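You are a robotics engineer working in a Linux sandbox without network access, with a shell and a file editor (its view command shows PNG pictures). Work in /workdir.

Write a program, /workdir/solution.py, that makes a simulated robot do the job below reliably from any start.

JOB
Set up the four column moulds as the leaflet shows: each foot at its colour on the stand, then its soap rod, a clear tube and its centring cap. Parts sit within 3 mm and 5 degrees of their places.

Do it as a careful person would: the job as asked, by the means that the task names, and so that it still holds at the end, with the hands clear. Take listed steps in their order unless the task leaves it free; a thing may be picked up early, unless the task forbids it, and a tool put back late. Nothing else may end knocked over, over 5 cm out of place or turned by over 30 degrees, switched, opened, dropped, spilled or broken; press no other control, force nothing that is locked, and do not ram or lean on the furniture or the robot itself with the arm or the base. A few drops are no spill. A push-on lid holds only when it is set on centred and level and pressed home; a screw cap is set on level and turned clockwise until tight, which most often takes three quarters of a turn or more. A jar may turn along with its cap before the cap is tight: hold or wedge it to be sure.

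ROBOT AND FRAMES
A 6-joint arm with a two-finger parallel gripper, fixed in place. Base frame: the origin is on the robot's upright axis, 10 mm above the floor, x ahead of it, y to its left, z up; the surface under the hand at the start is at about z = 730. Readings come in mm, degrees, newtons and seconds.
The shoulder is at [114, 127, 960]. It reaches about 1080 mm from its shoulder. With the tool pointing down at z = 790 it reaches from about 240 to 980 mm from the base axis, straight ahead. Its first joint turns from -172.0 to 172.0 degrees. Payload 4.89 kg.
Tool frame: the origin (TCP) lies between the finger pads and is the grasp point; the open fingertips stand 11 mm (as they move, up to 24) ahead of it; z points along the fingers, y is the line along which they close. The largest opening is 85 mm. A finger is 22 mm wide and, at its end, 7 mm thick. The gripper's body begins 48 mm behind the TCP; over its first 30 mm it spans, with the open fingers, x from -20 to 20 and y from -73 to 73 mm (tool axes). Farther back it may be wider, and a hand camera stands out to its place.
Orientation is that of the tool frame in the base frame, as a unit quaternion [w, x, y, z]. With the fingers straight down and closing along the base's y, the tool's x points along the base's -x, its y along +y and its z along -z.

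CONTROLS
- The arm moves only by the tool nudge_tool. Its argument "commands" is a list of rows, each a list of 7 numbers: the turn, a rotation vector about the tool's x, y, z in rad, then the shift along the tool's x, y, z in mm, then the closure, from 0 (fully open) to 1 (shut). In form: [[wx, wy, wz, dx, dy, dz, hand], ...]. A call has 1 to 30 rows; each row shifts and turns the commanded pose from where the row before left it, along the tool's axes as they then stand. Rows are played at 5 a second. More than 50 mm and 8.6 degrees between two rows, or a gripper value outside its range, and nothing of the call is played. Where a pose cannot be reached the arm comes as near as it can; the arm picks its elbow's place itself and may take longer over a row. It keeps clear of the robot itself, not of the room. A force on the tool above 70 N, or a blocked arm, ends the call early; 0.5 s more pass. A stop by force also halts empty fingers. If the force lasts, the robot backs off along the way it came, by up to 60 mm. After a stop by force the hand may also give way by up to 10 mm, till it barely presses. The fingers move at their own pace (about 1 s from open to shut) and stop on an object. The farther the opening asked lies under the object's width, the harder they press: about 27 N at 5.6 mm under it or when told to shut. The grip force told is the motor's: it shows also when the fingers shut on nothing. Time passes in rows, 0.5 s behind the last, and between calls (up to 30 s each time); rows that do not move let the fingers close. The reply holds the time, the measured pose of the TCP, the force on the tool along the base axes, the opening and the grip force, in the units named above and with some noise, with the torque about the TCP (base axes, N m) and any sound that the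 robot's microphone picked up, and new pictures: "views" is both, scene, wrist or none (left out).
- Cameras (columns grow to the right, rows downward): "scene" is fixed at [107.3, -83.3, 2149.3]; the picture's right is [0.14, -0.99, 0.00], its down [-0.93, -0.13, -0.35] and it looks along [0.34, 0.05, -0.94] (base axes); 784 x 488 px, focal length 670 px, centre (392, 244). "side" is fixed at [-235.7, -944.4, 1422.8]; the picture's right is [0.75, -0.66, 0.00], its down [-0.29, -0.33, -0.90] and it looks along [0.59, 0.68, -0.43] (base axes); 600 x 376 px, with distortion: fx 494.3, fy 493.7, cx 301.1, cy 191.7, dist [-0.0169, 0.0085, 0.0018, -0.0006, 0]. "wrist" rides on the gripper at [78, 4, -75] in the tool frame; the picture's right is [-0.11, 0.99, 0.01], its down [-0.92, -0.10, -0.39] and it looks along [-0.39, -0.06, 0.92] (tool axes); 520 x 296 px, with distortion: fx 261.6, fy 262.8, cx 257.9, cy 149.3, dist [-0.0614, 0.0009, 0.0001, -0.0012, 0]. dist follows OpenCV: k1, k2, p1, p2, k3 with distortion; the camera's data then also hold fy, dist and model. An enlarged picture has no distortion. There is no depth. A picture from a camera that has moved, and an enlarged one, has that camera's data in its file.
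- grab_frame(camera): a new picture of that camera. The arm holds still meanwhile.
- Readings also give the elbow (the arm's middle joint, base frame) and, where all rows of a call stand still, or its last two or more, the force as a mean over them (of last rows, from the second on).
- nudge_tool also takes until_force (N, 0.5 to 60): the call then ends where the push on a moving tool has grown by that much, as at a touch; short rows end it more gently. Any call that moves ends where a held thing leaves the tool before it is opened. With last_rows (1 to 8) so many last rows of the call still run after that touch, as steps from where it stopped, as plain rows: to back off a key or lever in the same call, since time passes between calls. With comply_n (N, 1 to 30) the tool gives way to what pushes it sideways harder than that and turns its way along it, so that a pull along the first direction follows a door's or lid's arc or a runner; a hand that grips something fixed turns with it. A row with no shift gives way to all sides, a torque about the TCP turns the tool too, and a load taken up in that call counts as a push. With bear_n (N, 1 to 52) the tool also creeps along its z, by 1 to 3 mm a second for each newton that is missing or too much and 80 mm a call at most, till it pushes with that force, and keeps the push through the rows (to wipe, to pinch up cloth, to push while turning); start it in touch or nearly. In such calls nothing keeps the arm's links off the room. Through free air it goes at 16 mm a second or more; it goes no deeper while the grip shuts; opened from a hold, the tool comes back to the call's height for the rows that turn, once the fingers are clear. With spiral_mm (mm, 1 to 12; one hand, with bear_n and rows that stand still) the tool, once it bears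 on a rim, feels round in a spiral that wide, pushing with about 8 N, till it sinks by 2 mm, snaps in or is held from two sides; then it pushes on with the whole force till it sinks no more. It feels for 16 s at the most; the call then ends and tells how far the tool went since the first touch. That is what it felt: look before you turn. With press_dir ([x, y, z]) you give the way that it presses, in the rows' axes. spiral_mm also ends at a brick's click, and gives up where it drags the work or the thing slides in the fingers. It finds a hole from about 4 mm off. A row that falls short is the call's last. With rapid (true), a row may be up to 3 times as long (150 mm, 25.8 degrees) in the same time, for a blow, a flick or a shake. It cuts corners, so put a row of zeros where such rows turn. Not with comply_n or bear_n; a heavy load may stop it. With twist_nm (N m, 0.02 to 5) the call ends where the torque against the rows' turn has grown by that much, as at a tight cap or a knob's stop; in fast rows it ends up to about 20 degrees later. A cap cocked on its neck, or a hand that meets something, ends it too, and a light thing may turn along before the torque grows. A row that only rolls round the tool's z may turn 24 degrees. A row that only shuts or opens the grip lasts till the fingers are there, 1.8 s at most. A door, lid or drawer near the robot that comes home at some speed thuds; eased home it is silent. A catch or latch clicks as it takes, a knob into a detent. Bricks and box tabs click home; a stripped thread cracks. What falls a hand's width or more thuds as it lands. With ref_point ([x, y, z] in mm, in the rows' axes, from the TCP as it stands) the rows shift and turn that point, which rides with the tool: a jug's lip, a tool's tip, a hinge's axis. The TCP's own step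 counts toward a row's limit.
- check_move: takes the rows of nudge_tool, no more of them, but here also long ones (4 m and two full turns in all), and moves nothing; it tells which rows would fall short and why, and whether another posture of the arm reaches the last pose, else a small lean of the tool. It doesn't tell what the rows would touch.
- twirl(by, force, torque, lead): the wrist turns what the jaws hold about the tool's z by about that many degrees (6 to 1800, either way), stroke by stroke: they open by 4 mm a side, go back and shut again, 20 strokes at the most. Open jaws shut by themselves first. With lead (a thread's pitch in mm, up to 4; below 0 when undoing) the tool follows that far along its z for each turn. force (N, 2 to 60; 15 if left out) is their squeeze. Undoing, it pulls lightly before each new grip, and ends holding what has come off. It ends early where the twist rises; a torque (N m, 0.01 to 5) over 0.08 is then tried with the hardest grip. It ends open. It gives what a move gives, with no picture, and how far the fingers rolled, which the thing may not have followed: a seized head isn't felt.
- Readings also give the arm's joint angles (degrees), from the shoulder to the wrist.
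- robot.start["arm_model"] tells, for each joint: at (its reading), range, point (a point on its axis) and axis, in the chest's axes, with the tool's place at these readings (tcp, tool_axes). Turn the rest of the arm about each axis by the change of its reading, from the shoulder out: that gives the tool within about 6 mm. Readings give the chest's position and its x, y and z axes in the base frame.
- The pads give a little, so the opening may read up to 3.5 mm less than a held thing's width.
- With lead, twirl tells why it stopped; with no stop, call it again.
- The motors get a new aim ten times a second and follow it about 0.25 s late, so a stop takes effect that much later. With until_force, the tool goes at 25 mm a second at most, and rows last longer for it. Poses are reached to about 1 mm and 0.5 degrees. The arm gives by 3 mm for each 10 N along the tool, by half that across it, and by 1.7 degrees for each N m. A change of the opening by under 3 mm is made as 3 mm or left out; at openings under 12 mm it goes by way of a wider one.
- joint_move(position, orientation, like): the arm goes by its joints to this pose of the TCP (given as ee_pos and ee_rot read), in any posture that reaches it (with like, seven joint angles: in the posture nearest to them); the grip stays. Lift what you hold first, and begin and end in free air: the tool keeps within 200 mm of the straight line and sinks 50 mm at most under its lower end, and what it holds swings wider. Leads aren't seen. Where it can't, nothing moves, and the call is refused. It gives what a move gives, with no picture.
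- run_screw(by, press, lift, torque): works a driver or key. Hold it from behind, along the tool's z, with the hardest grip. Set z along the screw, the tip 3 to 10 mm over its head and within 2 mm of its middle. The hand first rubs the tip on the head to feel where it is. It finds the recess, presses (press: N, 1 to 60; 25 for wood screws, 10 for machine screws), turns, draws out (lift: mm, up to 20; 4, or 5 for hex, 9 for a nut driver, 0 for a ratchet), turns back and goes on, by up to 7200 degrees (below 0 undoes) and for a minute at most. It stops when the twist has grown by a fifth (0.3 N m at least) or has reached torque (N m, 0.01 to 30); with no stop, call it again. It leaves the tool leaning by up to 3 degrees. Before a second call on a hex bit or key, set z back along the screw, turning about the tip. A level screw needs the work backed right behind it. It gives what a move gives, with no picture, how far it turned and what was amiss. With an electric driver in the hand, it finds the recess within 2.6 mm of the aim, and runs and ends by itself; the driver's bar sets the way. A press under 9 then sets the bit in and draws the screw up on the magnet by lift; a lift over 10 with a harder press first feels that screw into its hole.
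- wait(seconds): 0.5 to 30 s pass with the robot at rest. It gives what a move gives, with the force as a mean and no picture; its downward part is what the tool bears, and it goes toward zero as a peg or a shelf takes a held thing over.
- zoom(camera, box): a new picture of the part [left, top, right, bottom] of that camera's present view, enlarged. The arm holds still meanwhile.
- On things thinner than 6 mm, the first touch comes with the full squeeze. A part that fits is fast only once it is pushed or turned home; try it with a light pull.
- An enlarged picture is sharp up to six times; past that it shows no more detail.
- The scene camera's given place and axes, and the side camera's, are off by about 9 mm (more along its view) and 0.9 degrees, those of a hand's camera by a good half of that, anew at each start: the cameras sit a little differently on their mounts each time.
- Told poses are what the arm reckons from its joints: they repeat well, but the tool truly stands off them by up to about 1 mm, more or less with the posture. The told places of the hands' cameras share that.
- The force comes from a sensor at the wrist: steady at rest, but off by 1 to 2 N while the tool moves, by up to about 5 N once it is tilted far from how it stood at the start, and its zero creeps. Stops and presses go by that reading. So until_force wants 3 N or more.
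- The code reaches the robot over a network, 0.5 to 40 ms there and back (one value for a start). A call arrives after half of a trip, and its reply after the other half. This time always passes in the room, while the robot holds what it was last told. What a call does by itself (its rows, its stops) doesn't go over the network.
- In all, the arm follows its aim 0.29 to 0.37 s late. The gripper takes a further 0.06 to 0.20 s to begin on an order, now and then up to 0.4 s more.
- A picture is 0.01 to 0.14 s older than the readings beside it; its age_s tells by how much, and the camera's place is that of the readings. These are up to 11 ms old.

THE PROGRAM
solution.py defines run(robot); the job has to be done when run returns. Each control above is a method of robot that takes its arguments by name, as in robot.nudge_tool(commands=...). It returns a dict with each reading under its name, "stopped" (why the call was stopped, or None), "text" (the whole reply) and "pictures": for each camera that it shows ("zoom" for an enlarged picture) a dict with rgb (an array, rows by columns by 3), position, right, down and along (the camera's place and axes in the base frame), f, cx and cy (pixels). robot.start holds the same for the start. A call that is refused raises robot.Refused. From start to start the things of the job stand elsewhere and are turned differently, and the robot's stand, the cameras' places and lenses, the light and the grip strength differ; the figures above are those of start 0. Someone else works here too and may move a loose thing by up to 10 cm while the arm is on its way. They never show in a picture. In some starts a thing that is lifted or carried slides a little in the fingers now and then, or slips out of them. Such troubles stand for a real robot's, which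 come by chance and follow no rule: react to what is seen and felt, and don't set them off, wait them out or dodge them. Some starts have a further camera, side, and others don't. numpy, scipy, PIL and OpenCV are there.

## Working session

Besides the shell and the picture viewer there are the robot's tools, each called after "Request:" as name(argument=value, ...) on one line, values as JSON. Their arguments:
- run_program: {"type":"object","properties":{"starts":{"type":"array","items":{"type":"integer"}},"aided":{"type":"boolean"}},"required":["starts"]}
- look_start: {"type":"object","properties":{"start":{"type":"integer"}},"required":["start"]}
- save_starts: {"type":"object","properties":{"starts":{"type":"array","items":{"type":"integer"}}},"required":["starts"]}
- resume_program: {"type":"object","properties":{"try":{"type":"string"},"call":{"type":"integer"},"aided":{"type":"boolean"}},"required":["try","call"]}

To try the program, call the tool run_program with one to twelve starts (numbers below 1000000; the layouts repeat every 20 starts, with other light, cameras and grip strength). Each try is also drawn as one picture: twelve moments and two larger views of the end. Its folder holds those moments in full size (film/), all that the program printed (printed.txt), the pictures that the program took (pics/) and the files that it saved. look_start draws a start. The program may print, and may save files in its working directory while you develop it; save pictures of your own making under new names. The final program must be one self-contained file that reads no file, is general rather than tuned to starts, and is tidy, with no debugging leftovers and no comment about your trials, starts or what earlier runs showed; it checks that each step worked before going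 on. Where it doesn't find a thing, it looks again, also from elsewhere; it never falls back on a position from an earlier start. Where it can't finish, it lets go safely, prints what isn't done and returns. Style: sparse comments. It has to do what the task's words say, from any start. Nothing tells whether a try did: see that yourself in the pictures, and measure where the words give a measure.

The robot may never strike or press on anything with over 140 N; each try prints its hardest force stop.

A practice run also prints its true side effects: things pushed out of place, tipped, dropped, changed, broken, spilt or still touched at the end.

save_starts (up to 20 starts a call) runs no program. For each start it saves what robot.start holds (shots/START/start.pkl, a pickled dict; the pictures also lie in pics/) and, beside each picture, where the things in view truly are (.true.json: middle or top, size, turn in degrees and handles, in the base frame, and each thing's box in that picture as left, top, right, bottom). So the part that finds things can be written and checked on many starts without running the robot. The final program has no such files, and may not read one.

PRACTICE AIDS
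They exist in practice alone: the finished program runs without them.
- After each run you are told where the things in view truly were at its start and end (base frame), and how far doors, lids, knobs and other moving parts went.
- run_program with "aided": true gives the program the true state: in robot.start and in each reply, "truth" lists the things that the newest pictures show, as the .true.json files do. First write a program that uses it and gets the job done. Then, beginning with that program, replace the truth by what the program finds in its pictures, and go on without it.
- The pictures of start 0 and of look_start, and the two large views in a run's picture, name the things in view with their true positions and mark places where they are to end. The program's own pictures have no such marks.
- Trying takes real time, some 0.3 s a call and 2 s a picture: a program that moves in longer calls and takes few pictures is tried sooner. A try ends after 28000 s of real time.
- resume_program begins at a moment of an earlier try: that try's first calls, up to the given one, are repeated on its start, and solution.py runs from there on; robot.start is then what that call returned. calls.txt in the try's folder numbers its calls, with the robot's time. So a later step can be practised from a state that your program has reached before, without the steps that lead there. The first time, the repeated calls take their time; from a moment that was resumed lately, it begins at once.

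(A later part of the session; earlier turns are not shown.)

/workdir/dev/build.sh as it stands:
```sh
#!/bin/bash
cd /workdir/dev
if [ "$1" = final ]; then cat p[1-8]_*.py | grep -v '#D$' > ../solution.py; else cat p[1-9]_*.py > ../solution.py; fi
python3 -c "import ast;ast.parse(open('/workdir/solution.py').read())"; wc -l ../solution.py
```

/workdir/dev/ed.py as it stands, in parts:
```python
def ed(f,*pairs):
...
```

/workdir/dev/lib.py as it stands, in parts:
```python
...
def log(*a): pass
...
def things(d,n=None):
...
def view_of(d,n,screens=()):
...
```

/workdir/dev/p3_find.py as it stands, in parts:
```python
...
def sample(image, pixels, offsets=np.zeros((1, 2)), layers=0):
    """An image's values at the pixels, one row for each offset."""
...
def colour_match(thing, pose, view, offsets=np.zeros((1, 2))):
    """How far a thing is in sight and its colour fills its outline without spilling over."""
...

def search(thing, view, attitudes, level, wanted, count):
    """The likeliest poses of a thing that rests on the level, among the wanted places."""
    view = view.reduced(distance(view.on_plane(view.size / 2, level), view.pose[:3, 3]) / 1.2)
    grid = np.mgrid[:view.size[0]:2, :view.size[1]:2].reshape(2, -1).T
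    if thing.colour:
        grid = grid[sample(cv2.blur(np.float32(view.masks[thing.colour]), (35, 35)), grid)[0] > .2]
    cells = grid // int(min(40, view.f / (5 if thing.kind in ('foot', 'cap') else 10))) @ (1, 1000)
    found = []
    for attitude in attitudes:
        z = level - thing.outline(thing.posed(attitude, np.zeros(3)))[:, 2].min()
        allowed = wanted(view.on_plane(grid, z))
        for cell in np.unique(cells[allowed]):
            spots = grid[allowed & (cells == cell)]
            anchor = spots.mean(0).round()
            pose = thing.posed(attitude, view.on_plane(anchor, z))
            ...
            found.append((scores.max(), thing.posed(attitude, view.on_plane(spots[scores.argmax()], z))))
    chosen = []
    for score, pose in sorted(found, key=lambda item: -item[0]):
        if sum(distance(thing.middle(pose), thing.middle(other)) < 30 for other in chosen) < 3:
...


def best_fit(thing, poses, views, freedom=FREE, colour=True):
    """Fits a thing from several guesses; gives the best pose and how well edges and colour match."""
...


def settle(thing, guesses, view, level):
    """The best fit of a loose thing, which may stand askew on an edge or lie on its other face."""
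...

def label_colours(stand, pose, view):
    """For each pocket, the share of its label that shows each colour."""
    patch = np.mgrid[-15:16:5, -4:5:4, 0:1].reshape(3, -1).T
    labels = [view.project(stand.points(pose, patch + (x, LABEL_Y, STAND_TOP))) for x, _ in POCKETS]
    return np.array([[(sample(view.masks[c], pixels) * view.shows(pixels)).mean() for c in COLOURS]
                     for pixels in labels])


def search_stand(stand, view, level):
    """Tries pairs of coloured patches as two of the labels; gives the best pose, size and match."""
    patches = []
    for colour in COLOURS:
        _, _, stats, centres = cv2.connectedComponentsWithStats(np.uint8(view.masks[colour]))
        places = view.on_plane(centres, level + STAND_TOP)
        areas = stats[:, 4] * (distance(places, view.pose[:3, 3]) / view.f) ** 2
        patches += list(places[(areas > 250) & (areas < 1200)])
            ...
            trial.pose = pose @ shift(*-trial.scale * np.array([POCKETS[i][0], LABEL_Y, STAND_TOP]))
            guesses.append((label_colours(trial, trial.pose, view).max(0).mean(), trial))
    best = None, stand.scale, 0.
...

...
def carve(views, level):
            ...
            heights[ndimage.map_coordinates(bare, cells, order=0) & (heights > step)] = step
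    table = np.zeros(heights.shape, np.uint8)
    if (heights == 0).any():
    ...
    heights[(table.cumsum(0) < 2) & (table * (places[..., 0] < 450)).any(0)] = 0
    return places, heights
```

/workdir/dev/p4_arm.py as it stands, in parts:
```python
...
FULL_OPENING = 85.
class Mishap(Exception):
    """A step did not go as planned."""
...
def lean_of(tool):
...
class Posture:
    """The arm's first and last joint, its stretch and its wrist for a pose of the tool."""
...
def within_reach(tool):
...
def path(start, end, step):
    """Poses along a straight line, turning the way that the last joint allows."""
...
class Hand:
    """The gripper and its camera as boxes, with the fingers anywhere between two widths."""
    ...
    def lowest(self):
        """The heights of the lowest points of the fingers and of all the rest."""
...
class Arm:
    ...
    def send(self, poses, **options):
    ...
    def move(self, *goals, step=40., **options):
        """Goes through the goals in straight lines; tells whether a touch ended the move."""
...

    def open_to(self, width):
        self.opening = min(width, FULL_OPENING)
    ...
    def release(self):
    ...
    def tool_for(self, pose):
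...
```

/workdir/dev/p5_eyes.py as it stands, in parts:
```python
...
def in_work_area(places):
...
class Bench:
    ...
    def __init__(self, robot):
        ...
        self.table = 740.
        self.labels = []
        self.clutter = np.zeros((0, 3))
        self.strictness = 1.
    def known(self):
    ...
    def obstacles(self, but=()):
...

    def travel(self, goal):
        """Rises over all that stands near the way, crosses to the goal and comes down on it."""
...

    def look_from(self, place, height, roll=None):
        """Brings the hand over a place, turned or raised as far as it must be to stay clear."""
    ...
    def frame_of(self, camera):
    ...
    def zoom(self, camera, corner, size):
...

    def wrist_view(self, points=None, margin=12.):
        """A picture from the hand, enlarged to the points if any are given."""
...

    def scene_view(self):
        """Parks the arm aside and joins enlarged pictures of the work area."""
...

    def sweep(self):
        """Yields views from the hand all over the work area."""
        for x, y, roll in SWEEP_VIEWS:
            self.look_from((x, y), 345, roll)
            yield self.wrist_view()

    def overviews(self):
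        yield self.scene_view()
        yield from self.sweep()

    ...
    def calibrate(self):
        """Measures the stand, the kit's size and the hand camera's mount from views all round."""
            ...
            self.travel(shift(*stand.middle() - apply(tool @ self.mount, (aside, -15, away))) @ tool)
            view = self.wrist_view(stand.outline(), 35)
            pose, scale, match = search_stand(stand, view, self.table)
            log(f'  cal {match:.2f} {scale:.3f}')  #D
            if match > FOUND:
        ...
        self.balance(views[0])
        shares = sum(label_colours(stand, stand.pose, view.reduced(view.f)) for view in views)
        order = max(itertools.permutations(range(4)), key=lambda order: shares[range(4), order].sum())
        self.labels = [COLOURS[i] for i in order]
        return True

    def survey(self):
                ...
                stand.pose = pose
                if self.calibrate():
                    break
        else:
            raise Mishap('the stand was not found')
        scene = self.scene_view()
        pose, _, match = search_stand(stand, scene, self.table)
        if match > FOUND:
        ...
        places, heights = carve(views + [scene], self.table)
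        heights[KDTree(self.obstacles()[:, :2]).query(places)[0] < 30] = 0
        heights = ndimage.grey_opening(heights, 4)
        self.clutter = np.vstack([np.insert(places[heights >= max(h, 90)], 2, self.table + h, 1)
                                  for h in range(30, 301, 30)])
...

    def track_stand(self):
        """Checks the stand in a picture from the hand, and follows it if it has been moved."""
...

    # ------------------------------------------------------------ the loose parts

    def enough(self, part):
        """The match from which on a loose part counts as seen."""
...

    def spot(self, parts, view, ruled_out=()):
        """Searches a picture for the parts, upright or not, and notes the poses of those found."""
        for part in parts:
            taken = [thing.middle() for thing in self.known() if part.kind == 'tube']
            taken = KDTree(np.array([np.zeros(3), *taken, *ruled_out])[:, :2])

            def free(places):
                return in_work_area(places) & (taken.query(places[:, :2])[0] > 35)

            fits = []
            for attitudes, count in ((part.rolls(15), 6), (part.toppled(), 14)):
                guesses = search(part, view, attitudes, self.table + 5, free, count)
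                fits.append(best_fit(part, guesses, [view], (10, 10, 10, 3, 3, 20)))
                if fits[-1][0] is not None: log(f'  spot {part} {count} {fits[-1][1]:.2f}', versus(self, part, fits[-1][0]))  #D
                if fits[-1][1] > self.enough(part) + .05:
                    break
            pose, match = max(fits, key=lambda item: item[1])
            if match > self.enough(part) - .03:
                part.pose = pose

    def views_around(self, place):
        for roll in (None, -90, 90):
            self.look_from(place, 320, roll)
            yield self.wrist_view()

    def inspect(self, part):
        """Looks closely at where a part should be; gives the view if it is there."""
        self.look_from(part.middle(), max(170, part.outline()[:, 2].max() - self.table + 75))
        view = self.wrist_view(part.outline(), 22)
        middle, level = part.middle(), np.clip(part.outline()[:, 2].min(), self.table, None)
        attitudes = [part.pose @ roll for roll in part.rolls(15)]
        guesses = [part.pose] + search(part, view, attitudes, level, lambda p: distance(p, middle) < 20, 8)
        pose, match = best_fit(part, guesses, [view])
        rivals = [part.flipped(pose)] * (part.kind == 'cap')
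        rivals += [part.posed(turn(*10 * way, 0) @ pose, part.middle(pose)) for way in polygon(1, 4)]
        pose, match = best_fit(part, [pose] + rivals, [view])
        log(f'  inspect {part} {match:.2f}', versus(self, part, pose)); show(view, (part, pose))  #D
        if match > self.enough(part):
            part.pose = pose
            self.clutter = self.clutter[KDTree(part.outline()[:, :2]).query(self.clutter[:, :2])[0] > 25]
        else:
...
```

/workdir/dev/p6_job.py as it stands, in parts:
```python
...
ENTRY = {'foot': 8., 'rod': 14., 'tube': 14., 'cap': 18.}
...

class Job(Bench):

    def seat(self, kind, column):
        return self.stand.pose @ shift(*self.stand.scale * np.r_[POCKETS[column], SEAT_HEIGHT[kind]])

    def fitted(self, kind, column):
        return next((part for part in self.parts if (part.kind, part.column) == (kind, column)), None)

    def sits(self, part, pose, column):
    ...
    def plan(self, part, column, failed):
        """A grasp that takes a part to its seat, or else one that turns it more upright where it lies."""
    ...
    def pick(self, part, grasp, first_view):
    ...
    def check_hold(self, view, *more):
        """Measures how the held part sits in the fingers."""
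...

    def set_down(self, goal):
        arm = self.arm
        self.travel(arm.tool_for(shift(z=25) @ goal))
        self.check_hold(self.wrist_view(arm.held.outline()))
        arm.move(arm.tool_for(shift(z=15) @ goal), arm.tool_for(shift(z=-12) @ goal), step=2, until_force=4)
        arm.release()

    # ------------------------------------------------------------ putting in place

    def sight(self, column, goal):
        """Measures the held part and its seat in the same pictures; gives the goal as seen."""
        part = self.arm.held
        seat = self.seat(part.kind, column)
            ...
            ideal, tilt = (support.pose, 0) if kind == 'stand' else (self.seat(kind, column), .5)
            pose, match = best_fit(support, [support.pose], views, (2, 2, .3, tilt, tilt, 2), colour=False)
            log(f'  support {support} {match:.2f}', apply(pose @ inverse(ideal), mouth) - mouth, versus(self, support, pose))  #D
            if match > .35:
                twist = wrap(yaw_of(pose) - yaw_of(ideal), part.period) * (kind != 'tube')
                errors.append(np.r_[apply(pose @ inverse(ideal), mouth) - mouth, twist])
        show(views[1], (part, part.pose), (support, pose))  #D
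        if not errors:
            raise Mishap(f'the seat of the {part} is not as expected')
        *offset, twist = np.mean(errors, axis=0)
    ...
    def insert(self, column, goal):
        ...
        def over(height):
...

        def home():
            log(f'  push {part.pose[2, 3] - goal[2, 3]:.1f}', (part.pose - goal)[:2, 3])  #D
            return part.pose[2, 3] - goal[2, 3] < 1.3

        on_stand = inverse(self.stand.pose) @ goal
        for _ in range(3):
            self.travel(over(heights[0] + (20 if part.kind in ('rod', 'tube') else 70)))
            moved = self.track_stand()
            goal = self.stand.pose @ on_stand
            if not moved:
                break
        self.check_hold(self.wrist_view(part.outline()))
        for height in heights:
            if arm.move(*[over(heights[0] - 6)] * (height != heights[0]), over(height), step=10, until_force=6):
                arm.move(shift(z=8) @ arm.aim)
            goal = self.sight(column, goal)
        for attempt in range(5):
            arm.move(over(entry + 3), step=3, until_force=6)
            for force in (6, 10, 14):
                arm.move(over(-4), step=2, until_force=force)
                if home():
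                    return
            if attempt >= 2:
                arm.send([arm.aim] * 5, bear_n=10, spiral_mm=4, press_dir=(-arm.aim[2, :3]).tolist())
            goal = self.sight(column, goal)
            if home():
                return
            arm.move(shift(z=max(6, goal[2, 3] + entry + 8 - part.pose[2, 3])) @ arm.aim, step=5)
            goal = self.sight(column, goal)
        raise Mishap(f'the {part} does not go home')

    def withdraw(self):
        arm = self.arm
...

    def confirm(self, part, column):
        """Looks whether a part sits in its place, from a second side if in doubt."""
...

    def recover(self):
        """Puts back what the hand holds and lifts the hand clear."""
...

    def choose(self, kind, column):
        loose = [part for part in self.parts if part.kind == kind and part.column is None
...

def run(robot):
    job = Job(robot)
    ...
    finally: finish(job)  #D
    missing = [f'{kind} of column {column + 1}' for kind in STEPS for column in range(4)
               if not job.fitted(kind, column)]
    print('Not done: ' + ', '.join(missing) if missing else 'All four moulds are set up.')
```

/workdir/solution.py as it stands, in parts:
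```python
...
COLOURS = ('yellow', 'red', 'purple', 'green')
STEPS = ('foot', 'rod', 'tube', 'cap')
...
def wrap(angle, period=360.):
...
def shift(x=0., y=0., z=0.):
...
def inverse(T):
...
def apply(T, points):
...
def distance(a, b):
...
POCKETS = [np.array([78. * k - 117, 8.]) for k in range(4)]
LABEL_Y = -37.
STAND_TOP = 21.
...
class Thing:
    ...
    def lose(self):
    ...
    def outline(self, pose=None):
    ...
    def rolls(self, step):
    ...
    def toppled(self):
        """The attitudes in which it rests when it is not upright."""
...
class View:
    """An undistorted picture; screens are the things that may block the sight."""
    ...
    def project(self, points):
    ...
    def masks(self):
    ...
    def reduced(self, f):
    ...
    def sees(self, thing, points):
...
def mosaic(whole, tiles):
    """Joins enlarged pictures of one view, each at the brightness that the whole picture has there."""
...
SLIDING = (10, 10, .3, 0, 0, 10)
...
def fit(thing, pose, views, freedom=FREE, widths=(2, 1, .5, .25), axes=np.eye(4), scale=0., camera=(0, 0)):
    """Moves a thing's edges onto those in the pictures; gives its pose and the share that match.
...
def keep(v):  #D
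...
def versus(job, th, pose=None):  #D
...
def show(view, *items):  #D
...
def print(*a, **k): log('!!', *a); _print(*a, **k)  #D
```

View /workdir/my/a.png

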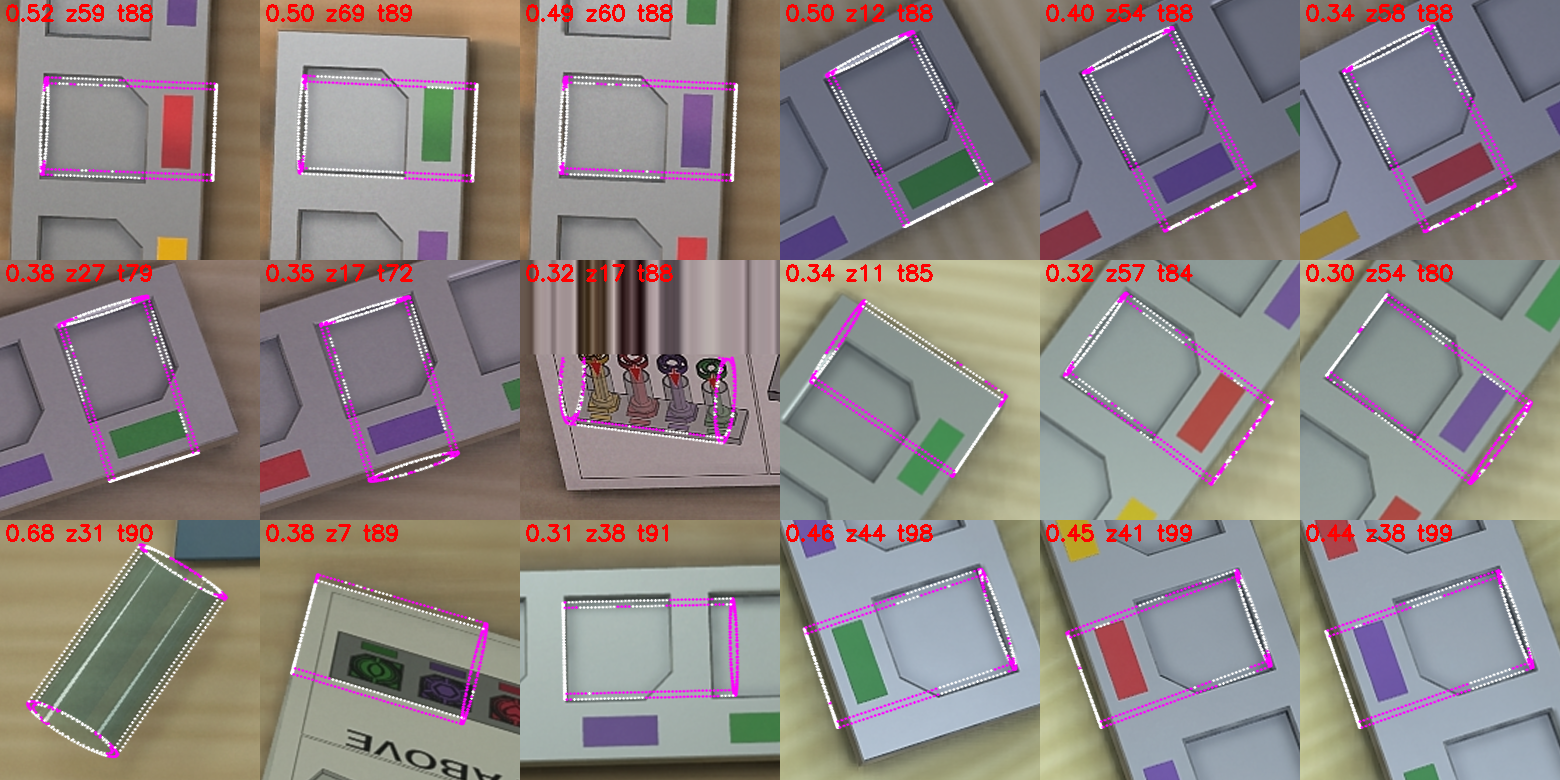

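```bash
cd /workdir/dev && python3 - <<'E'
from ed import ed
def cut(f,a,b,new):
    s=open(f).read(); i=s.index(a); j=s.index(b,i) if b else len(s); open(f,'w').write(s[:i]+new+s[j:])
open('ed.py','a').write('''
def cut(f,a,b,new):
    f='/workdir/dev/'+f; s=open(f).read(); i=s.index(a); j=s.index(b,i) if b else len(s); open(f,'w').write(s[:i]+new+s[j:])
''')
cut('p3_find.py','def label_colours(','def search_stand(','''def label_colours(stand, pose, view):
    """For each pocket, the share of its label that is in sight and the share that shows each colour."""
    patch = np.mgrid[-17:18:2, -4:5:4, 0:1].reshape(3, -1).T
    points = stand.points(pose, np.vstack([patch + (x, LABEL_Y, STAND_TOP + .3) for x, _ in POCKETS]))
    seen = view.sees(stand, points)
    shares = [sample(view.masks[colour], view.project(points))[0] & seen for colour in COLOURS]
    return seen.reshape(4, -1).mean(1), np.reshape(shares, (4, 4, -1)).mean(2).T


def read_labels(shares, orders):
    """The order of colours that suits the labels best, and how well."""
    return max(((order, shares[range(4), order].mean()) for order in orders), key=lambda item: item[1])


''')
ed('p3_find.py','def search_stand(stand, view, level):','def search_stand(stand, view, level, orders):',
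"guesses.append((label_colours(trial, trial.pose, view).max(0).mean(), trial))","guesses.append((read_labels(label_colours(trial, trial.pose, view)[1], orders)[1], trial))")
cut('p3_find.py','    table = np.zeros(heights.shape','    return places, heights','')
cut('p5_eyes.py','    def travel(','    def look_from(','''    def cross_to(self, goal):
        """Rises over all that stands near the way, and crosses to above the goal."""
        arm, start = self.arm, self.arm.aim
        points = self.obstacles([arm.held])
        way = KDTree(np.linspace(start[:2, 3], goal[:2, 3], 30))
        near = way.query(points[:, :2])[0] < 140 + 4 * max(lean_of(start), lean_of(goal))
        level = points[near, 2].max(initial=self.table + 50) + 35
        hang = 0
        for tool in [start] + path(start, goal, 100):
            load = arm.held.outline(tool @ arm.hold)[:, 2].min() if arm.held else np.inf
            hang = max(hang, tool[2, 3] - min(load, *Hand(tool, 20, FULL_OPENING).lowest()))
        height = max(level + hang, goal[2, 3])
        rise = max(0, level + hang - start[2, 3], height - 100 - start[2, 3])
        arm.move(*map(within_reach, (shift(z=min(100, rise)) @ start, shift(z=rise) @ start,
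                                     shift(z=height - goal[2, 3]) @ goal)))

    def travel(self, goal):
        goal = within_reach(goal)
        self.cross_to(goal)
        if self.arm.aim[2, 3] > goal[2, 3] + 3:
            self.arm.ease_to(goal)

''')
cut('p5_eyes.py','    def wrist_view(','    def scene_view(','''    def wrist_view(self, points=None, margin=12., detailed=False):
        """A picture from the hand: enlarged to the points if any are given, or joined from four."""
        arm, whole = self.arm, self.frame_of('wrist')
        whole.told = arm.tool @ self.mount
        corner, size, screens = np.zeros(2), whole.size, self.known()
        if points is not None:
            pixels = np.vstack([whole.project(points + margin * way) for way in (*np.eye(3), *-np.eye(3))])
            low, high = pixels.min(0).clip(0, size), pixels.max(0).clip(0, size)
            size = size * max(*(high - low) / size, 1 / 6)
            corner = ((low + high - size) / 2).clip(0, whole.size - size)
            screens = [t for t in screens if distance(t.middle(), points.mean(0)) < t.shape.radius + 110]
        picture = self.zoom('wrist', corner, size)
        if detailed:
            picture = mosaic(picture, [self.zoom('wrist', corner + size * quarter, size * .54)
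                                       for quarter in itertools.product((0, .46), repeat=2)])
        view = View(picture, whole.camera, [Hand(arm.tool, arm.width, arm.width)] + screens)
        view.tool = view.told @ inverse(self.mount)
        keep(view)  #D
        return view

''')
cut('p5_eyes.py','    def track_stand(','    # ------------------------------------------------------------ the loose','''    def stand_in_place(self):
        view = self.wrist_view()
        pose, match = fit(self.stand, self.stand.pose, [view], SLIDING)
        seen, shares = label_colours(self.stand, pose, view)
        labelled = (read_labels(shares, self.orders)[1] + .03) / (seen.mean() + .03)
        log(f'  stand {match:.2f} {labelled:.2f}', (pose - self.stand.pose)[:3, 3])  #D
        return match * labelled > .2 and distance(self.stand.outline(pose), self.stand.outline()).max() < 3.5

    def follow_stand(self):
        """Finds the stand anew, and moves what is fitted along with it."""
        stand = self.stand
        for view in itertools.chain(self.views_around(stand.middle(), (None, -90, 90)), self.sweep()):
            view.screens = [s for s in view.screens if isinstance(s, Hand) or s is self.arm.held]
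            guess, _, match = search_stand(stand, view, self.table, self.orders)
            log(f'  follow stand {match:.2f}')  #D
            if match > .15:
                pose, _ = best_fit(stand, [guess], [view], (10, 10, 0, 0, 0, 10), colour=False)
                pose[2, 3] = self.table
                for thing in [part for part in self.parts if part.column is not None] + [stand]:
                    thing.pose = pose @ inverse(stand.pose) @ thing.pose
                return
        raise Mishap('the stand is out of sight')

''')
cut('p5_eyes.py','    def spot(',None,'''    def spot(self, parts, view, ruled_out=()):
        """Searches a picture for the parts, upright or not, and notes the poses of those found."""
        for part in parts:
            taken = [thing.outline() for thing in self.known() if part.kind == 'tube']
            taken = KDTree(np.vstack([np.zeros(3), *taken, *ruled_out])[:, :2])

            def free(places):
                return in_work_area(places) & (taken.query(places[:, :2], distance_upper_bound=20)[0] > 20)

            fits = [(None, 0.)]
            for attitudes in (part.rolls(15), part.toppled()):
                guesses = search(part, view, attitudes, self.table + 5, free)
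                for group in guesses:
                    if max(match for _, match in fits) < self.enough(part) + .1:
                        fits.append(settle(part, group, view, self.table))
                        if any(distance(part.middle(fits[-1][0]), t.middle()) < 15 for t in self.known()):
                            fits.pop()
            pose, match = max(fits, key=lambda item: item[1])
            if pose is not None: log(f'  spot {part}', *[f'{m:.2f}' for _, m in fits[1:]], versus(self, part, pose))  #D
            if match > self.enough(part) - .03:
                part.pose = pose

    def views_around(self, place, rolls):
        for roll in rolls:
            self.look_from(place, 300, roll)
            yield self.wrist_view(detailed=True)

    def inspect(self, part):
        """Looks closely at where a part should be, and corrects its pose or gives it up."""
        self.look_from(part.middle(), max(170, part.outline()[:, 2].max() - self.table + 75))
        view = self.wrist_view(part.outline(), 22)
        middle, level = part.middle(), max(part.outline()[:, 2].min(), self.table)
        attitudes = [part.pose @ roll for roll in part.rolls(15)]
        groups = search(part, view, attitudes, level, lambda places: distance(places, middle) < 20, 8)
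        pose, match = settle(part, sum(groups[:1], [part.pose]), view, self.table)
        log(f'  inspect {part} {match:.2f}', versus(self, part, pose)); show(view, (part, pose))  #D
        if match > self.enough(part):
            part.pose = pose
            self.clutter = self.clutter[KDTree(part.outline()[:, :2]).query(self.clutter[:, :2])[0] > 25]
        else:
            part.lose()
        return view

    def locate(self, part):
        """Makes sure of a loose part's pose, searching ever wider; gives the close view of it."""
        if part.pose is not None:
            view = self.inspect(part)
            if part.pose is not None:
                return view
        nearby = [] if part.last_place is None else self.views_around(part.last_place, [None])
        for overview in itertools.chain(nearby, self.overviews()):
            ruled_out = []
            while len(ruled_out) < 2:
                self.spot([part], overview, ruled_out)
                if part.pose is None:
                    break
                ruled_out.append(part.middle())
                view = self.inspect(part)
                if part.pose is not None:
                    return view
        raise Mishap(f'the {part} was not found')
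''')
cut('p3_find.py','    chosen = []\n','def best_fit','''    groups = []
    for _, pose in sorted(found, key=lambda item: -item[0])[:300]:
        near = [group for group in groups if distance(thing.middle(pose), thing.middle(group[0])) < 30]
        if near:
            near[0].append(pose)
        else:
            groups.append([pose])
    return [group[:count] for group in groups[:5]]


''')
ed('p3_find.py','wanted, count):','wanted, count=4):','"""The likeliest poses of a thing that rests on the level, among the wanted places."""','"""Guesses for a thing that rests on the level, grouped by place, the likeliest first."""')
ed('p5_eyes.py',"        self.labels = []\n","        self.orders = list(itertools.permutations(range(4)))\n",
"search_stand(stand, view, self.table)\n            log(f'  cal","search_stand(stand, view, self.table, self.orders)\n            log(f'  cal",
"search_stand(stand, view, self.table)\n            log(f'stand","search_stand(stand, view, self.table, self.orders)\n            log(f'stand",
"search_stand(stand, scene, self.table)","search_stand(stand, scene, self.table, self.orders)",
'''            view = self.wrist_view(stand.outline(), 35)
''','''            view = self.wrist_view(stand.outline(), 35)
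            view.screens = view.screens[:1]
''',
'''        shares = sum(label_colours(stand, stand.pose, view.reduced(view.f)) for view in views)
        order = max(itertools.permutations(range(4)), key=lambda order: shares[range(4), order].sum())
        self.labels = [COLOURS[i] for i in order]
''','''        shares = sum(label_colours(stand, stand.pose, view.reduced(view.f))[1] for view in views)
        self.orders = [read_labels(shares, self.orders)[0]]
''','''                if self.calibrate():
                    break
''','''                if self.calibrate():
                    break
                stand.lose()
''','''    def sweep(self):''','''    def sweep(self, detailed=False):''','''            self.look_from((x, y), 345, roll)
            yield self.wrist_view()''','''            self.look_from((x, y), 345, roll)
            yield self.wrist_view(detailed=detailed)''','yield from self.sweep()','yield from self.sweep(detailed=True)',
'''        heights[KDTree(self.obstacles()[:, :2]).query(places)[0] < 30] = 0
        heights = ndimage.grey_opening(heights, 4)
''','''        kit = self.obstacles()[:, :2]
        # The floor between the robot and the table would count as tall, since it shows no grain.
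        heights[(places[..., 0] < max(420, kit[:, 0].min())) & (places[..., 1] > kit[:, 1].min() - 120)
                & (places[..., 1] < kit[:, 1].max() + 120)] = 0
        heights[KDTree(kit).query(places)[0] < 40] = 0
        heights = ndimage.grey_dilation(ndimage.grey_opening(heights, 4), 3)
''','(.37 if','(.39 if')
ed('p4_arm.py','''    def open_to(self, width):''','''    def ease_to(self, *goals):
        """Moves slowly where nothing should be in the way, and backs off if something is."""
        if self.move(*goals, step=10, until_force=6):
            self.move(shift(z=10) @ self.aim)
            raise Mishap('something was in the way of the hand')

    def open_to(self, width):''')
cut('p6_job.py','    def set_down(','    # ------------------------------------------------------------ putting','''    def set_down(self, goal):
        arm, part = self.arm, self.arm.held
        self.cross_to(arm.tool_for(shift(z=40) @ goal))
        for _ in range(3):
            self.check_hold(self.wrist_view(part.outline()))
            if not arm.move(arm.tool_for(shift(z=28) @ goal), step=10, until_force=6):
                arm.move(arm.tool_for(shift(z=-12) @ goal), step=2, until_force=4)
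            if part.pose[2, 3] < goal[2, 3] + 12:
                break
        arm.release()

''')
cut('p6_job.py','            pose, match = best_fit(support,','            log(f','''            pose, match = best_fit(support, [support.pose], views, (2, 2, .3, tilt, tilt, 2), colour=False)
''')
ed('p6_job.py','''                errors.append(np.r_[apply(pose @ inverse(ideal), mouth) - mouth, twist])
''','''                errors.append(np.r_[apply(pose @ inverse(ideal), mouth) - mouth, twist])
            if match < .15 or (part.kind, kind) == ('rod', 'foot') and colour_match(support, pose, views[1]) < .1:
                raise Mishap(f'the {support} is not as it was left')
''')
cut('p6_job.py','        on_stand = inverse(','    def withdraw(','''        on_stand = inverse(self.stand.pose) @ goal
        self.cross_to(over(heights[0] + 25))
        if not self.stand_in_place():
            self.follow_stand()
            goal = self.stand.pose @ on_stand
            self.cross_to(over(heights[0] + 25))
        self.check_hold(self.wrist_view(part.outline()))
        for height in heights:
            arm.ease_to(over(max(height, part.pose[2, 3] - goal[2, 3] - 6)), over(height))
            goal = self.sight(column, goal)
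        for attempt in range(5):
            arm.move(over(entry + 3), step=3, until_force=6)
            for force in (6, 10, 14):
                arm.move(over(-4), step=2, until_force=force)
                if gap() < 1.6:
                    return
                if gap() > entry + 1.5:
                    break
            if attempt >= 2 and gap() < entry + 1.5:
                arm.send([arm.aim] * 5, bear_n=10, spiral_mm=4, press_dir=(-arm.aim[2, :3]).tolist())
            goal = self.sight(column, goal)
            if gap() < 2.2:
                return
            arm.move(shift(z=max(6, entry + 8 - gap())) @ arm.aim, step=5)
            goal = self.sight(column, goal)
        raise Mishap(f'the {part} does not go home')

''')
ed('p6_job.py','def home():','def gap():','return part.pose[2, 3] - goal[2, 3] < 1.3','return part.pose[2, 3] - goal[2, 3]')
cut('p6_job.py','    def confirm(','    def recover(','''    def confirm(self, part, column, from_here=False):
        """Looks whether a part sits in its place, from further sides if in doubt, and notes it."""
        seat, views = self.seat(part.kind, column), []
        guesses = [seat, shift(z=ENTRY[part.kind]) @ seat] + [part.pose] * (part.pose is not None)
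        height = max(170, part.outline(seat)[:, 2].max() - self.table + 95)
        for side in range(3):
            if side or not from_here:
                self.look_from(seat[:3, 3], height, wrap(Posture(self.arm.aim).roll + 100 * bool(side), 300))
            views.append(self.wrist_view(part.outline(seat), 16))
            pose, match = best_fit(part, guesses, views, (2, 2, 2, 2, 2, 3), colour=False)
            log(f'  confirm {part} {match:.2f} {colour_match(part, pose, views[-1])}', part.middle(pose) - part.middle(seat), versus(self, part, pose)); show(views[-1], (part, pose))  #D
            seen = match > .3 and max(colour_match(part, pose, view) for view in views) > .2
            if seen and self.sits(part, pose, column):
                part.pose, part.column = pose, column
                return True
        part.pose, part.column = pose, None
        if not seen:
            part.lose()
        return False

    def fit_part(self, part, column, failed):
        """One try at bringing a part to its seat."""
        place = part.last_place if part.pose is None else part.middle()
        if place is not None and distance(place[:2], self.seat(part.kind, column)[:2, 3]) < 25:
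            if self.confirm(part, column):
                return
        for _ in range(3):
            view = self.locate(part)
            grasp, direct = self.plan(part, column, failed)
            self.origin = grasp.pose
            failed.append(grasp.pose @ grasp.tool)
            self.pick(part, grasp, view)
            if direct:
                self.insert(column, grasp.goal)
                self.arm.release()
                self.withdraw()
                if self.confirm(part, column, from_here=True):
                    return
                break
            self.set_down(grasp.goal)
            self.withdraw()
            failed.clear()
        raise Mishap(f'the {part} does not sit in its place')

''')
cut('p6_job.py','    def choose(','def run(','''    def colour_of(self, column):
        return COLOURS[self.orders[0][column]]

    def choose(self, kind, column):
        loose = [part for part in self.parts if part.kind == kind and part.column is None
                 and part.colour in (None, self.colour_of(column))]
        return min(loose, key=lambda part: (part.pose is None, 0 if part.pose is None
                                            else distance(part.middle(), self.seat(kind, column)[:3, 3])))

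    def open_steps(self):
        return [(kind, column) for kind in STEPS for column in range(4) if not self.fitted(kind, column)]

    def top_of(self, column):
        return next(filter(None, (self.fitted(kind, column) for kind in STEPS[::-1])), None)

    def do_step(self, kind, column):
        """Fits one part; after a mishap it looks at the column so far and tries again."""
        part, failed, below = self.choose(kind, column), [], self.top_of(column)
        for attempt in range(7):
            self.strictness = 1 - .04 * attempt
            try:
                log(f'== {kind} {column}')  #D
                if self.disturbed and below:
                    self.disturbed = False
                    if not self.confirm(below, column):
                        return True
                self.fit_part(part, column, failed)
                self.disturbed = False
                return True
            except (Mishap, self.robot.Refused) as mishap:
                print(f'{self.colour_of(column)} column: {mishap}')
                self.recover()
        return False

    def build(self):
        given_up = set()
        for _ in range(30):
            step = next((step for step in self.open_steps() if step[1] not in given_up), None)
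            if step is None:
                tops = [self.top_of(column) for column in range(4) if column not in given_up]
                if all([self.confirm(top, top.column) for top in tops]):
                    return
            elif not self.do_step(*step):
                given_up.add(step[1])


''')
ed('p6_job.py','''class Job(Bench):
''','''class Job(Bench):
    """Carries out the leaflet's steps."""

    def __init__(self, robot):
        super().__init__(robot)
        self.origin = None
        self.disturbed = False
''','''        on_stand = inverse(self.stand.pose) @ goal
''','''        self.disturbed = True
        on_stand = inverse(self.stand.pose) @ goal
''','''    missing = [f'{kind} of column {column + 1}' for kind in STEPS for column in range(4)
               if not job.fitted(kind, column)]
''','''    missing = [f'{job.colour_of(column)} {kind}' for kind, column in job.open_steps()]
''')
E
./build.sh; python3 -m pyflakes ../solution.py 2>&1 | head
```

```text
1516 ../solution.py
python3.13: No module named pyflakes
```

Request:
run_program(starts=[0,1,3,4,5,6])

```text
start 0: the program ran to its end; ended at 5514 s after 1310 calls; force stops 0; side effects: none; picture: runs/011_start0/film.png
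truly, at the start (base frame, mm): column mould stand middle [595.0, -82.0, 740.0], turned -10.0 degrees; yellow mould foot middle [624.0, 210.0, 755.0], turned 180.0 degrees; yellow soap star rod middle [585.0, -286.0, 794.0], turned 38.0 degrees; clear mould tube middle [494.0, -388.0, 782.0], turned 129.0 degrees; yellow centring cap middle [611.0, 285.0, 746.0], turned 61.0 degrees; red mould foot middle [470.0, 214.0, 755.0], turned 135.0 degrees; red soap heart rod middle [740.0, -280.0, 794.0], turned -70.0 degrees; clear mould tube middle [555.0, -379.0, 782.0], turned -84.0 degrees; red centring cap middle [730.0, 258.0, 746.0], turned -34.0 degrees; purple mould foot middle [751.0, 137.0, 751.0], turned 50.0 degrees; purple soap hexagon rod middle [507.0, -292.0, 794.0], turned -139.0 degrees; clear mould tube middle [679.0, -346.0, 782.0], turned -101.0 degrees; purple centring cap middle [545.0, 266.0, 746.0], turned -15.0 degrees; green mould foot middle [548.0, 186.0, 755.0], turned -95.0 degrees; green soap leaf rod middle [663.0, -285.0, 794.0], turned 132.0 degrees; clear mould tube middle [747.0, -335.0, 782.0], turned -64.0 degrees
truly, at the end (base frame, mm): column mould stand middle [595.0, -82.0, 740.0], turned -10.0 degrees; yellow mould foot middle [484.0, -54.0, 759.0], turned -10.0 degrees; yellow soap star rod middle [483.0, -54.0, 815.0], turned 62.0 degrees; clear mould tube middle [483.0, -54.0, 806.0], turned -120.0 degrees; yellow centring cap middle [483.0, -55.0, 848.0], turned 61.0 degrees; red mould foot middle [560.0, -67.0, 759.0], turned -10.0 degrees; red soap heart rod middle [560.0, -67.0, 815.0], turned -10.0 degrees; clear mould tube middle [707.0, -95.0, 806.0], turned 3.0 degrees; red centring cap middle [730.0, 258.0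, 746.0], turned -34.0 degrees; purple mould foot middle [633.0, -81.0, 759.0], turned -10.0 degrees; purple soap hexagon rod middle [633.0, -82.0, 815.0], turned -130.0 degrees; clear mould tube middle [600.0, -342.0, 782.0], turned -99.0 degrees; purple centring cap middle [633.0, -82.0, 848.0], turned -10.0 degrees; green mould foot middle [708.0, -95.0, 759.0], turned -10.0 degrees; green soap leaf rod middle [708.0, -95.0, 815.0], turned 170.0 degrees; clear mould tube middle [633.0, -81.0, 806.0], turned -59.0 degrees
yellow column: the tube is no longer where it was
red column: the tube was not found
red column: the tube was not found
red column: the tube was not found
red column: the tube was not found
red column: the tube was not found
red column: the tube is no longer where it was
red column: the tube was not found
green column: the fingers did not get down to the tube
green column: the tube is no longer where it was
Not done: red tube, red cap

start 1: the program ran to its end; ended at 975 s after 505 calls; force stops 0; side effects: none; picture: runs/011_start1/film.png
truly, at the start (base frame, mm): column mould stand middle [653.0, -156.0, 748.0], turned 156.0 degrees; yellow mould foot middle [655.0, 79.0, 762.0], turned -64.0 degrees; yellow soap star rod middle [568.0, -384.0, 801.0], turned -77.0 degrees; clear mould tube middle [473.0, -508.0, 790.0], turned 160.0 degrees; yellow centring cap middle [497.0, 236.0, 754.0], turned -111.0 degrees; red mould foot middle [741.0, 93.0, 762.0], turned -128.0 degrees; red soap heart rod middle [720.0, -384.0, 801.0], turned -76.0 degrees; clear mould tube middle [552.0, -479.0, 790.0], turned -17.0 degrees; red centring cap middle [793.0, 182.0, 754.0], turned -167.0 degrees; purple mould foot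 middle [584.0, 136.0, 762.0], turned 76.0 degrees; purple soap hexagon rod middle [489.0, -384.0, 801.0], turned -177.0 degrees; clear mould tube middle [652.0, -483.0, 790.0], turned -143.0 degrees; purple centring cap middle [614.0, 197.0, 754.0], turned -143.0 degrees; green mould foot middle [493.0, 121.0, 762.0], turned 91.0 degrees; green soap leaf rod middle [645.0, -385.0, 801.0], turned -121.0 degrees; clear mould tube middle [742.0, -458.0, 790.0], turned -143.0 degrees
truly, at the end (base frame, mm): column mould stand middle [653.0, -156.0, 748.0], turned 156.0 degrees; yellow mould foot middle [754.0, -210.0, 767.0], turned 156.0 degrees; yellow soap star rod middle [754.0, -209.0, 823.0], turned -60.0 degrees; clear mould tube middle [546.0, -116.0, 814.0], turned -167.0 degrees; yellow centring cap middle [753.0, -209.0, 856.0], turned -132.0 degrees; red mould foot middle [685.0, -179.0, 767.0], turned 155.0 degrees; red soap heart rod middle [685.0, -178.0, 823.0], turned 156.0 degrees; clear mould tube middle [615.0, -147.0, 814.0], turned 78.0 degrees; red centring cap middle [684.0, -178.0, 856.0], turned 156.0 degrees; purple mould foot middle [615.0, -147.0, 767.0], turned 156.0 degrees; purple soap hexagon rod middle [615.0, -147.0, 823.0], turned -144.0 degrees; clear mould tube middle [685.0, -178.0, 814.0], turned -119.0 degrees; purple centring cap middle [615.0, -147.0, 856.0], turned 156.0 degrees; green mould foot middle [547.0, -117.0, 767.0], turned 156.0 degrees; green soap leaf rod middle [547.0, -117.0, 823.0], turned -24.0 degrees; clear mould tube middle [754.0, -209.0, 814.0], turned -137.0 degrees
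yellow column: the yellow foot is no longer where it was
yellow column: the yellow foot left the fingers
purple column: the tube is no longer where it was
All four moulds are set up.

start 3: the program ran to its end; ended at 859 s after 427 calls; force stops 0; side effects: none; picture: runs/011_start3/film.png
truly, at the start (base frame, mm): column mould stand middle [630.0, -149.0, 756.0], turned -87.0 degrees; yellow mould foot middle [625.0, 117.0, 770.0], turned -25.0 degrees; yellow soap star rod middle [629.0, -409.0, 808.0], turned 160.0 degrees; clear mould tube middle [519.0, -548.0, 793.0], turned 140.0 degrees; yellow centring cap middle [738.0, 198.0, 761.0], turned 44.0 degrees; red mould foot middle [525.0, 98.0, 770.0], turned -145.0 degrees; red soap heart rod middle [779.0, -440.0, 808.0], turned -51.0 degrees; clear mould tube middle [623.0, -502.0, 797.0], turned 13.0 degrees; red centring cap middle [553.0, 186.0, 761.0], turned -74.0 degrees; purple mould foot middle [819.0, -20.0, 762.0], turned 41.0 degrees; purple soap hexagon rod middle [556.0, -395.0, 808.0], turned 77.0 degrees; clear mould tube middle [715.0, -550.0, 797.0], turned 16.0 degrees; purple centring cap middle [809.0, 226.0, 761.0], turned -132.0 degrees; green mould foot middle [709.0, 103.0, 770.0], turned -136.0 degrees; green soap leaf rod middle [705.0, -425.0, 808.0], turned -106.0 degrees; clear mould tube middle [762.0, -502.0, 797.0], turned 158.0 degrees
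truly, at the end (base frame, mm): column mould stand middle [630.0, -149.0, 756.0], turned -87.0 degrees; yellow mould foot middle [632.0, -39.0, 775.0], turned -87.0 degrees; yellow soap star rod middle [632.0, -40.0, 829.0], turned -159.0 degrees; clear mould tube middle [645.0, -259.0, 820.0], turned 126.0 degrees; yellow centring cap middle [632.0, -39.0, 861.0], turned -15.0 degrees; red mould foot middle [636.0, -112.0, 775.0], turned -87.0 degrees; red soap heart rod middle [636.0, -113.0, 829.0], turned -87.0 degrees; clear mould tube middle [632.0, -39.0, 820.0], turned 2.0 degrees; red centring cap middle [636.0, -113.0, 861.0], turned -87.0 degrees; purple mould foot middle [640.0, -186.0, 775.0], turned -87.0 degrees; purple soap hexagon rod middle [641.0, -186.0, 829.0], turned 33.0 degrees; clear mould tube middle [641.0, -186.0, 820.0], turned -14.0 degrees; purple centring cap middle [641.0, -186.0, 861.0], turned 153.0 degrees; green mould foot middle [644.0, -259.0, 775.0], turned -87.0 degrees; green soap leaf rod middle [644.0, -259.0, 829.0], turned -87.0 degrees; clear mould tube middle [636.0, -113.0, 820.0], turned -145.0 degrees
All four moulds are set up.

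start 4: the program ran to its end; ended at 1117 s after 501 calls; force stops 0; side effects: none; picture: runs/011_start4/film.png
truly, at the start (base frame, mm): column mould stand middle [626.0, -129.0, 740.0], turned -13.0 degrees; yellow mould foot middle [571.0, 254.0, 754.0], turned -167.0 degrees; yellow soap star rod middle [543.0, -275.0, 791.0], turned 149.0 degrees; clear mould tube middle [439.0, -375.0, 780.0], turned 69.0 degrees; yellow centring cap middle [609.0, 339.0, 746.0], turned -71.0 degrees; red mould foot middle [491.0, 296.0, 754.0], turned 53.0 degrees; red soap heart rod middle [688.0, -314.0, 791.0], turned -54.0 degrees; clear mould tube middle [512.0, -352.0, 780.0], turned 125.0 degrees; red centring cap middle [705.0, 283.0, 746.0], turned 42.0 degrees; purple mould foot middle [665.0, 213.0, 754.0], turned -154.0 degrees; purple soap hexagon rod middle [472.0, -258.0, 791.0], turned 19.0 degrees; clear mould tube middle [584.0, -357.0, 780.0], turned 9.0 degrees; purple centring cap middle [547.0, 374.0, 746.0], turned -46.0 degrees; green mould foot middle [739.0, 175.0, 754.0], turned -119.0 degrees; green soap leaf rod middle [617.0, -295.0, 791.0], turned 92.0 degrees; clear mould tube middle [861.0, -398.0, 772.0], turned -39.0 degrees
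truly, at the end (base frame, mm): column mould stand middle [626.0, -129.0, 740.0], turned -13.0 degrees; yellow mould foot middle [522.0, -97.0, 758.0], turned -13.0 degrees; yellow soap star rod middle [520.0, -98.0, 812.0], turned 130.0 degrees; clear mould tube middle [663.0, -130.0, 803.0], turned 96.0 degrees; yellow centring cap middle [521.0, -96.0, 844.0], turned -86.0 degrees; red mould foot middle [592.0, -113.0, 758.0], turned -14.0 degrees; red soap heart rod middle [592.0, -113.0, 812.0], turned -14.0 degrees; clear mould tube middle [522.0, -96.0, 803.0], turned -126.0 degrees; red centring cap middle [591.0, -113.0, 844.0], turned -14.0 degrees; purple mould foot middle [663.0, -130.0, 758.0], turned -13.0 degrees; purple soap hexagon rod middle [663.0, -131.0, 812.0], turned 47.0 degrees; clear mould tube middle [591.0, -114.0, 803.0], turned 109.0 degrees; purple centring cap middle [663.0, -130.0, 844.0], turned -73.0 degrees; green mould foot middle [734.0, -147.0, 758.0], turned -13.0 degrees; green soap leaf rod middle [734.0, -148.0, 812.0], turned -13.0 degrees; clear mould tube middle [734.0, -148.0, 803.0], turned -20.0 degrees
yellow column: the tube is no longer where it was
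red column: the tube is no longer where it was
All four moulds are set up.

start 5: the program ran to its end; ended at 1778 s after 659 calls; force stops 0; side effects: none; picture: runs/011_start5/film.png
truly, at the start (base frame, mm): column mould stand middle [475.0, -34.0, 758.0], turned -48.0 degrees; yellow mould foot middle [415.0, 217.0, 772.0], turned -4.0 degrees; yellow soap star rod middle [431.0, -264.0, 809.0], turned -139.0 degrees; clear mould tube middle [358.0, -364.0, 798.0], turned 101.0 degrees; yellow centring cap middle [340.0, 327.0, 763.0], turned 41.0 degrees; red mould foot middle [600.0, 221.0, 772.0], turned -163.0 degrees; red soap heart rod middle [581.0, -261.0, 809.0], turned -39.0 degrees; clear mould tube middle [437.0, -385.0, 798.0], turned 97.0 degrees; red centring cap middle [605.0, 319.0, 763.0], turned 92.0 degrees; purple mould foot middle [509.0, 214.0, 772.0], turned -86.0 degrees; purple soap hexagon rod middle [356.0, -266.0, 809.0], turned 66.0 degrees; clear mould tube middle [476.0, -318.0, 798.0], turned -85.0 degrees; purple centring cap middle [513.0, 314.0, 763.0], turned -28.0 degrees; green mould foot middle [330.0, 223.0, 772.0], turned 83.0 degrees; green soap leaf rod middle [507.0, -262.0, 809.0], turned -35.0 degrees; clear mould tube middle [595.0, -352.0, 798.0], turned -101.0 degrees
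truly, at the end (base frame, mm): column mould stand middle [476.0, -34.0, 758.0], turned -48.0 degrees; yellow mould foot middle [408.0, 53.0, 776.0], turned -48.0 degrees; yellow soap star rod middle [409.0, 52.0, 829.0], turned -120.0 degrees; clear mould tube middle [458.0, -1.0, 821.0], turned 173.0 degrees; yellow centring cap middle [407.0, 54.0, 861.0], turned 24.0 degrees; red mould foot middle [457.0, -1.0, 776.0], turned -48.0 degrees; red soap heart rod middle [457.0, -1.0, 829.0], turned -48.0 degrees; clear mould tube middle [556.0, -110.0, 821.0], turned 127.0 degrees; red centring cap middle [458.0, -1.0, 861.0], turned -47.0 degrees; purple mould foot middle [506.0, -55.0, 776.0], turned -48.0 degrees; purple soap hexagon rod middle [506.0, -56.0, 829.0], turned 72.0 degrees; clear mould tube middle [408.0, 53.0, 821.0], turned -12.0 degrees; purple centring cap middle [506.0, -55.0, 861.0], turned -108.0 degrees; green mould foot middle [555.0, -110.0, 776.0], turned -48.0 degrees; green soap leaf rod middle [556.0, -109.0, 829.0], turned 133.0 degrees; clear mould tube middle [506.0, -55.0, 821.0], turned -84.0 degrees
red column: the tube is no longer where it was
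red column: the tube is no longer where it was
All four moulds are set up.

start 6: the program ran to its end; ended at 1561 s after 589 calls; force stops 0; side effects: none; picture: runs/011_start6/film.png
truly, at the start (base frame, mm): column mould stand middle [489.0, 30.0, 756.0], turned 116.0 degrees; yellow mould foot middle [445.0, 274.0, 771.0], turned 134.0 degrees; yellow soap star rod middle [450.0, -238.0, 809.0], turned -178.0 degrees; clear mould tube middle [334.0, -316.0, 797.0], turned -148.0 degrees; yellow centring cap middle [355.0, 329.0, 762.0], turned 64.0 degrees; red mould foot middle [524.0, 262.0, 771.0], turned -9.0 degrees; red soap heart rod middle [596.0, -288.0, 809.0], turned -62.0 degrees; clear mould tube middle [416.0, -313.0, 797.0], turned -170.0 degrees; red centring cap middle [658.0, 401.0, 759.0], turned -113.0 degrees; purple mould foot middle [369.0, 251.0, 771.0], turned -28.0 degrees; purple soap hexagon rod middle [378.0, -214.0, 809.0], turned -90.0 degrees; clear mould tube middle [495.0, -371.0, 797.0], turned 50.0 degrees; purple centring cap middle [530.0, 339.0, 762.0], turned 112.0 degrees; green mould foot middle [610.0, 302.0, 771.0], turned -2.0 degrees; green soap leaf rod middle [524.0, -263.0, 809.0], turned -125.0 degrees; clear mould tube middle [713.0, -337.0, 789.0], turned 101.0 degrees
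truly, at the end (base frame, mm): column mould stand middle [489.0, 31.0, 756.0], turned 116.0 degrees; yellow mould foot middle [532.0, -73.0, 775.0], turned 116.0 degrees; yellow soap star rod middle [533.0, -75.0, 830.0], turned -171.0 degrees; clear mould tube middle [500.0, -6.0, 821.0], turned -135.0 degrees; yellow centring cap middle [532.0, -73.0, 863.0], turned -27.0 degrees; red mould foot middle [499.0, -6.0, 775.0], turned 116.0 degrees; red soap heart rod middle [500.0, -6.0, 830.0], turned 116.0 degrees; clear mould tube middle [533.0, -73.0, 821.0], turned -57.0 degrees; red centring cap middle [500.0, -7.0, 863.0], turned 115.0 degrees; purple mould foot middle [466.0, 61.0, 775.0], turned 116.0 degrees; purple soap hexagon rod middle [466.0, 61.0, 830.0], turned -124.0 degrees; clear mould tube middle [466.0, 61.0, 821.0], turned 62.0 degrees; purple centring cap middle [466.0, 62.0, 863.0], turned 56.0 degrees; green mould foot middle [433.0, 128.0, 775.0], turned 117.0 degrees; green soap leaf rod middle [433.0, 128.0, 830.0], turned -63.0 degrees; clear mould tube middle [433.0, 128.0, 821.0], turned 88.0 degrees
yellow column: the tube is no longer where it was
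All four moulds are set up.
```

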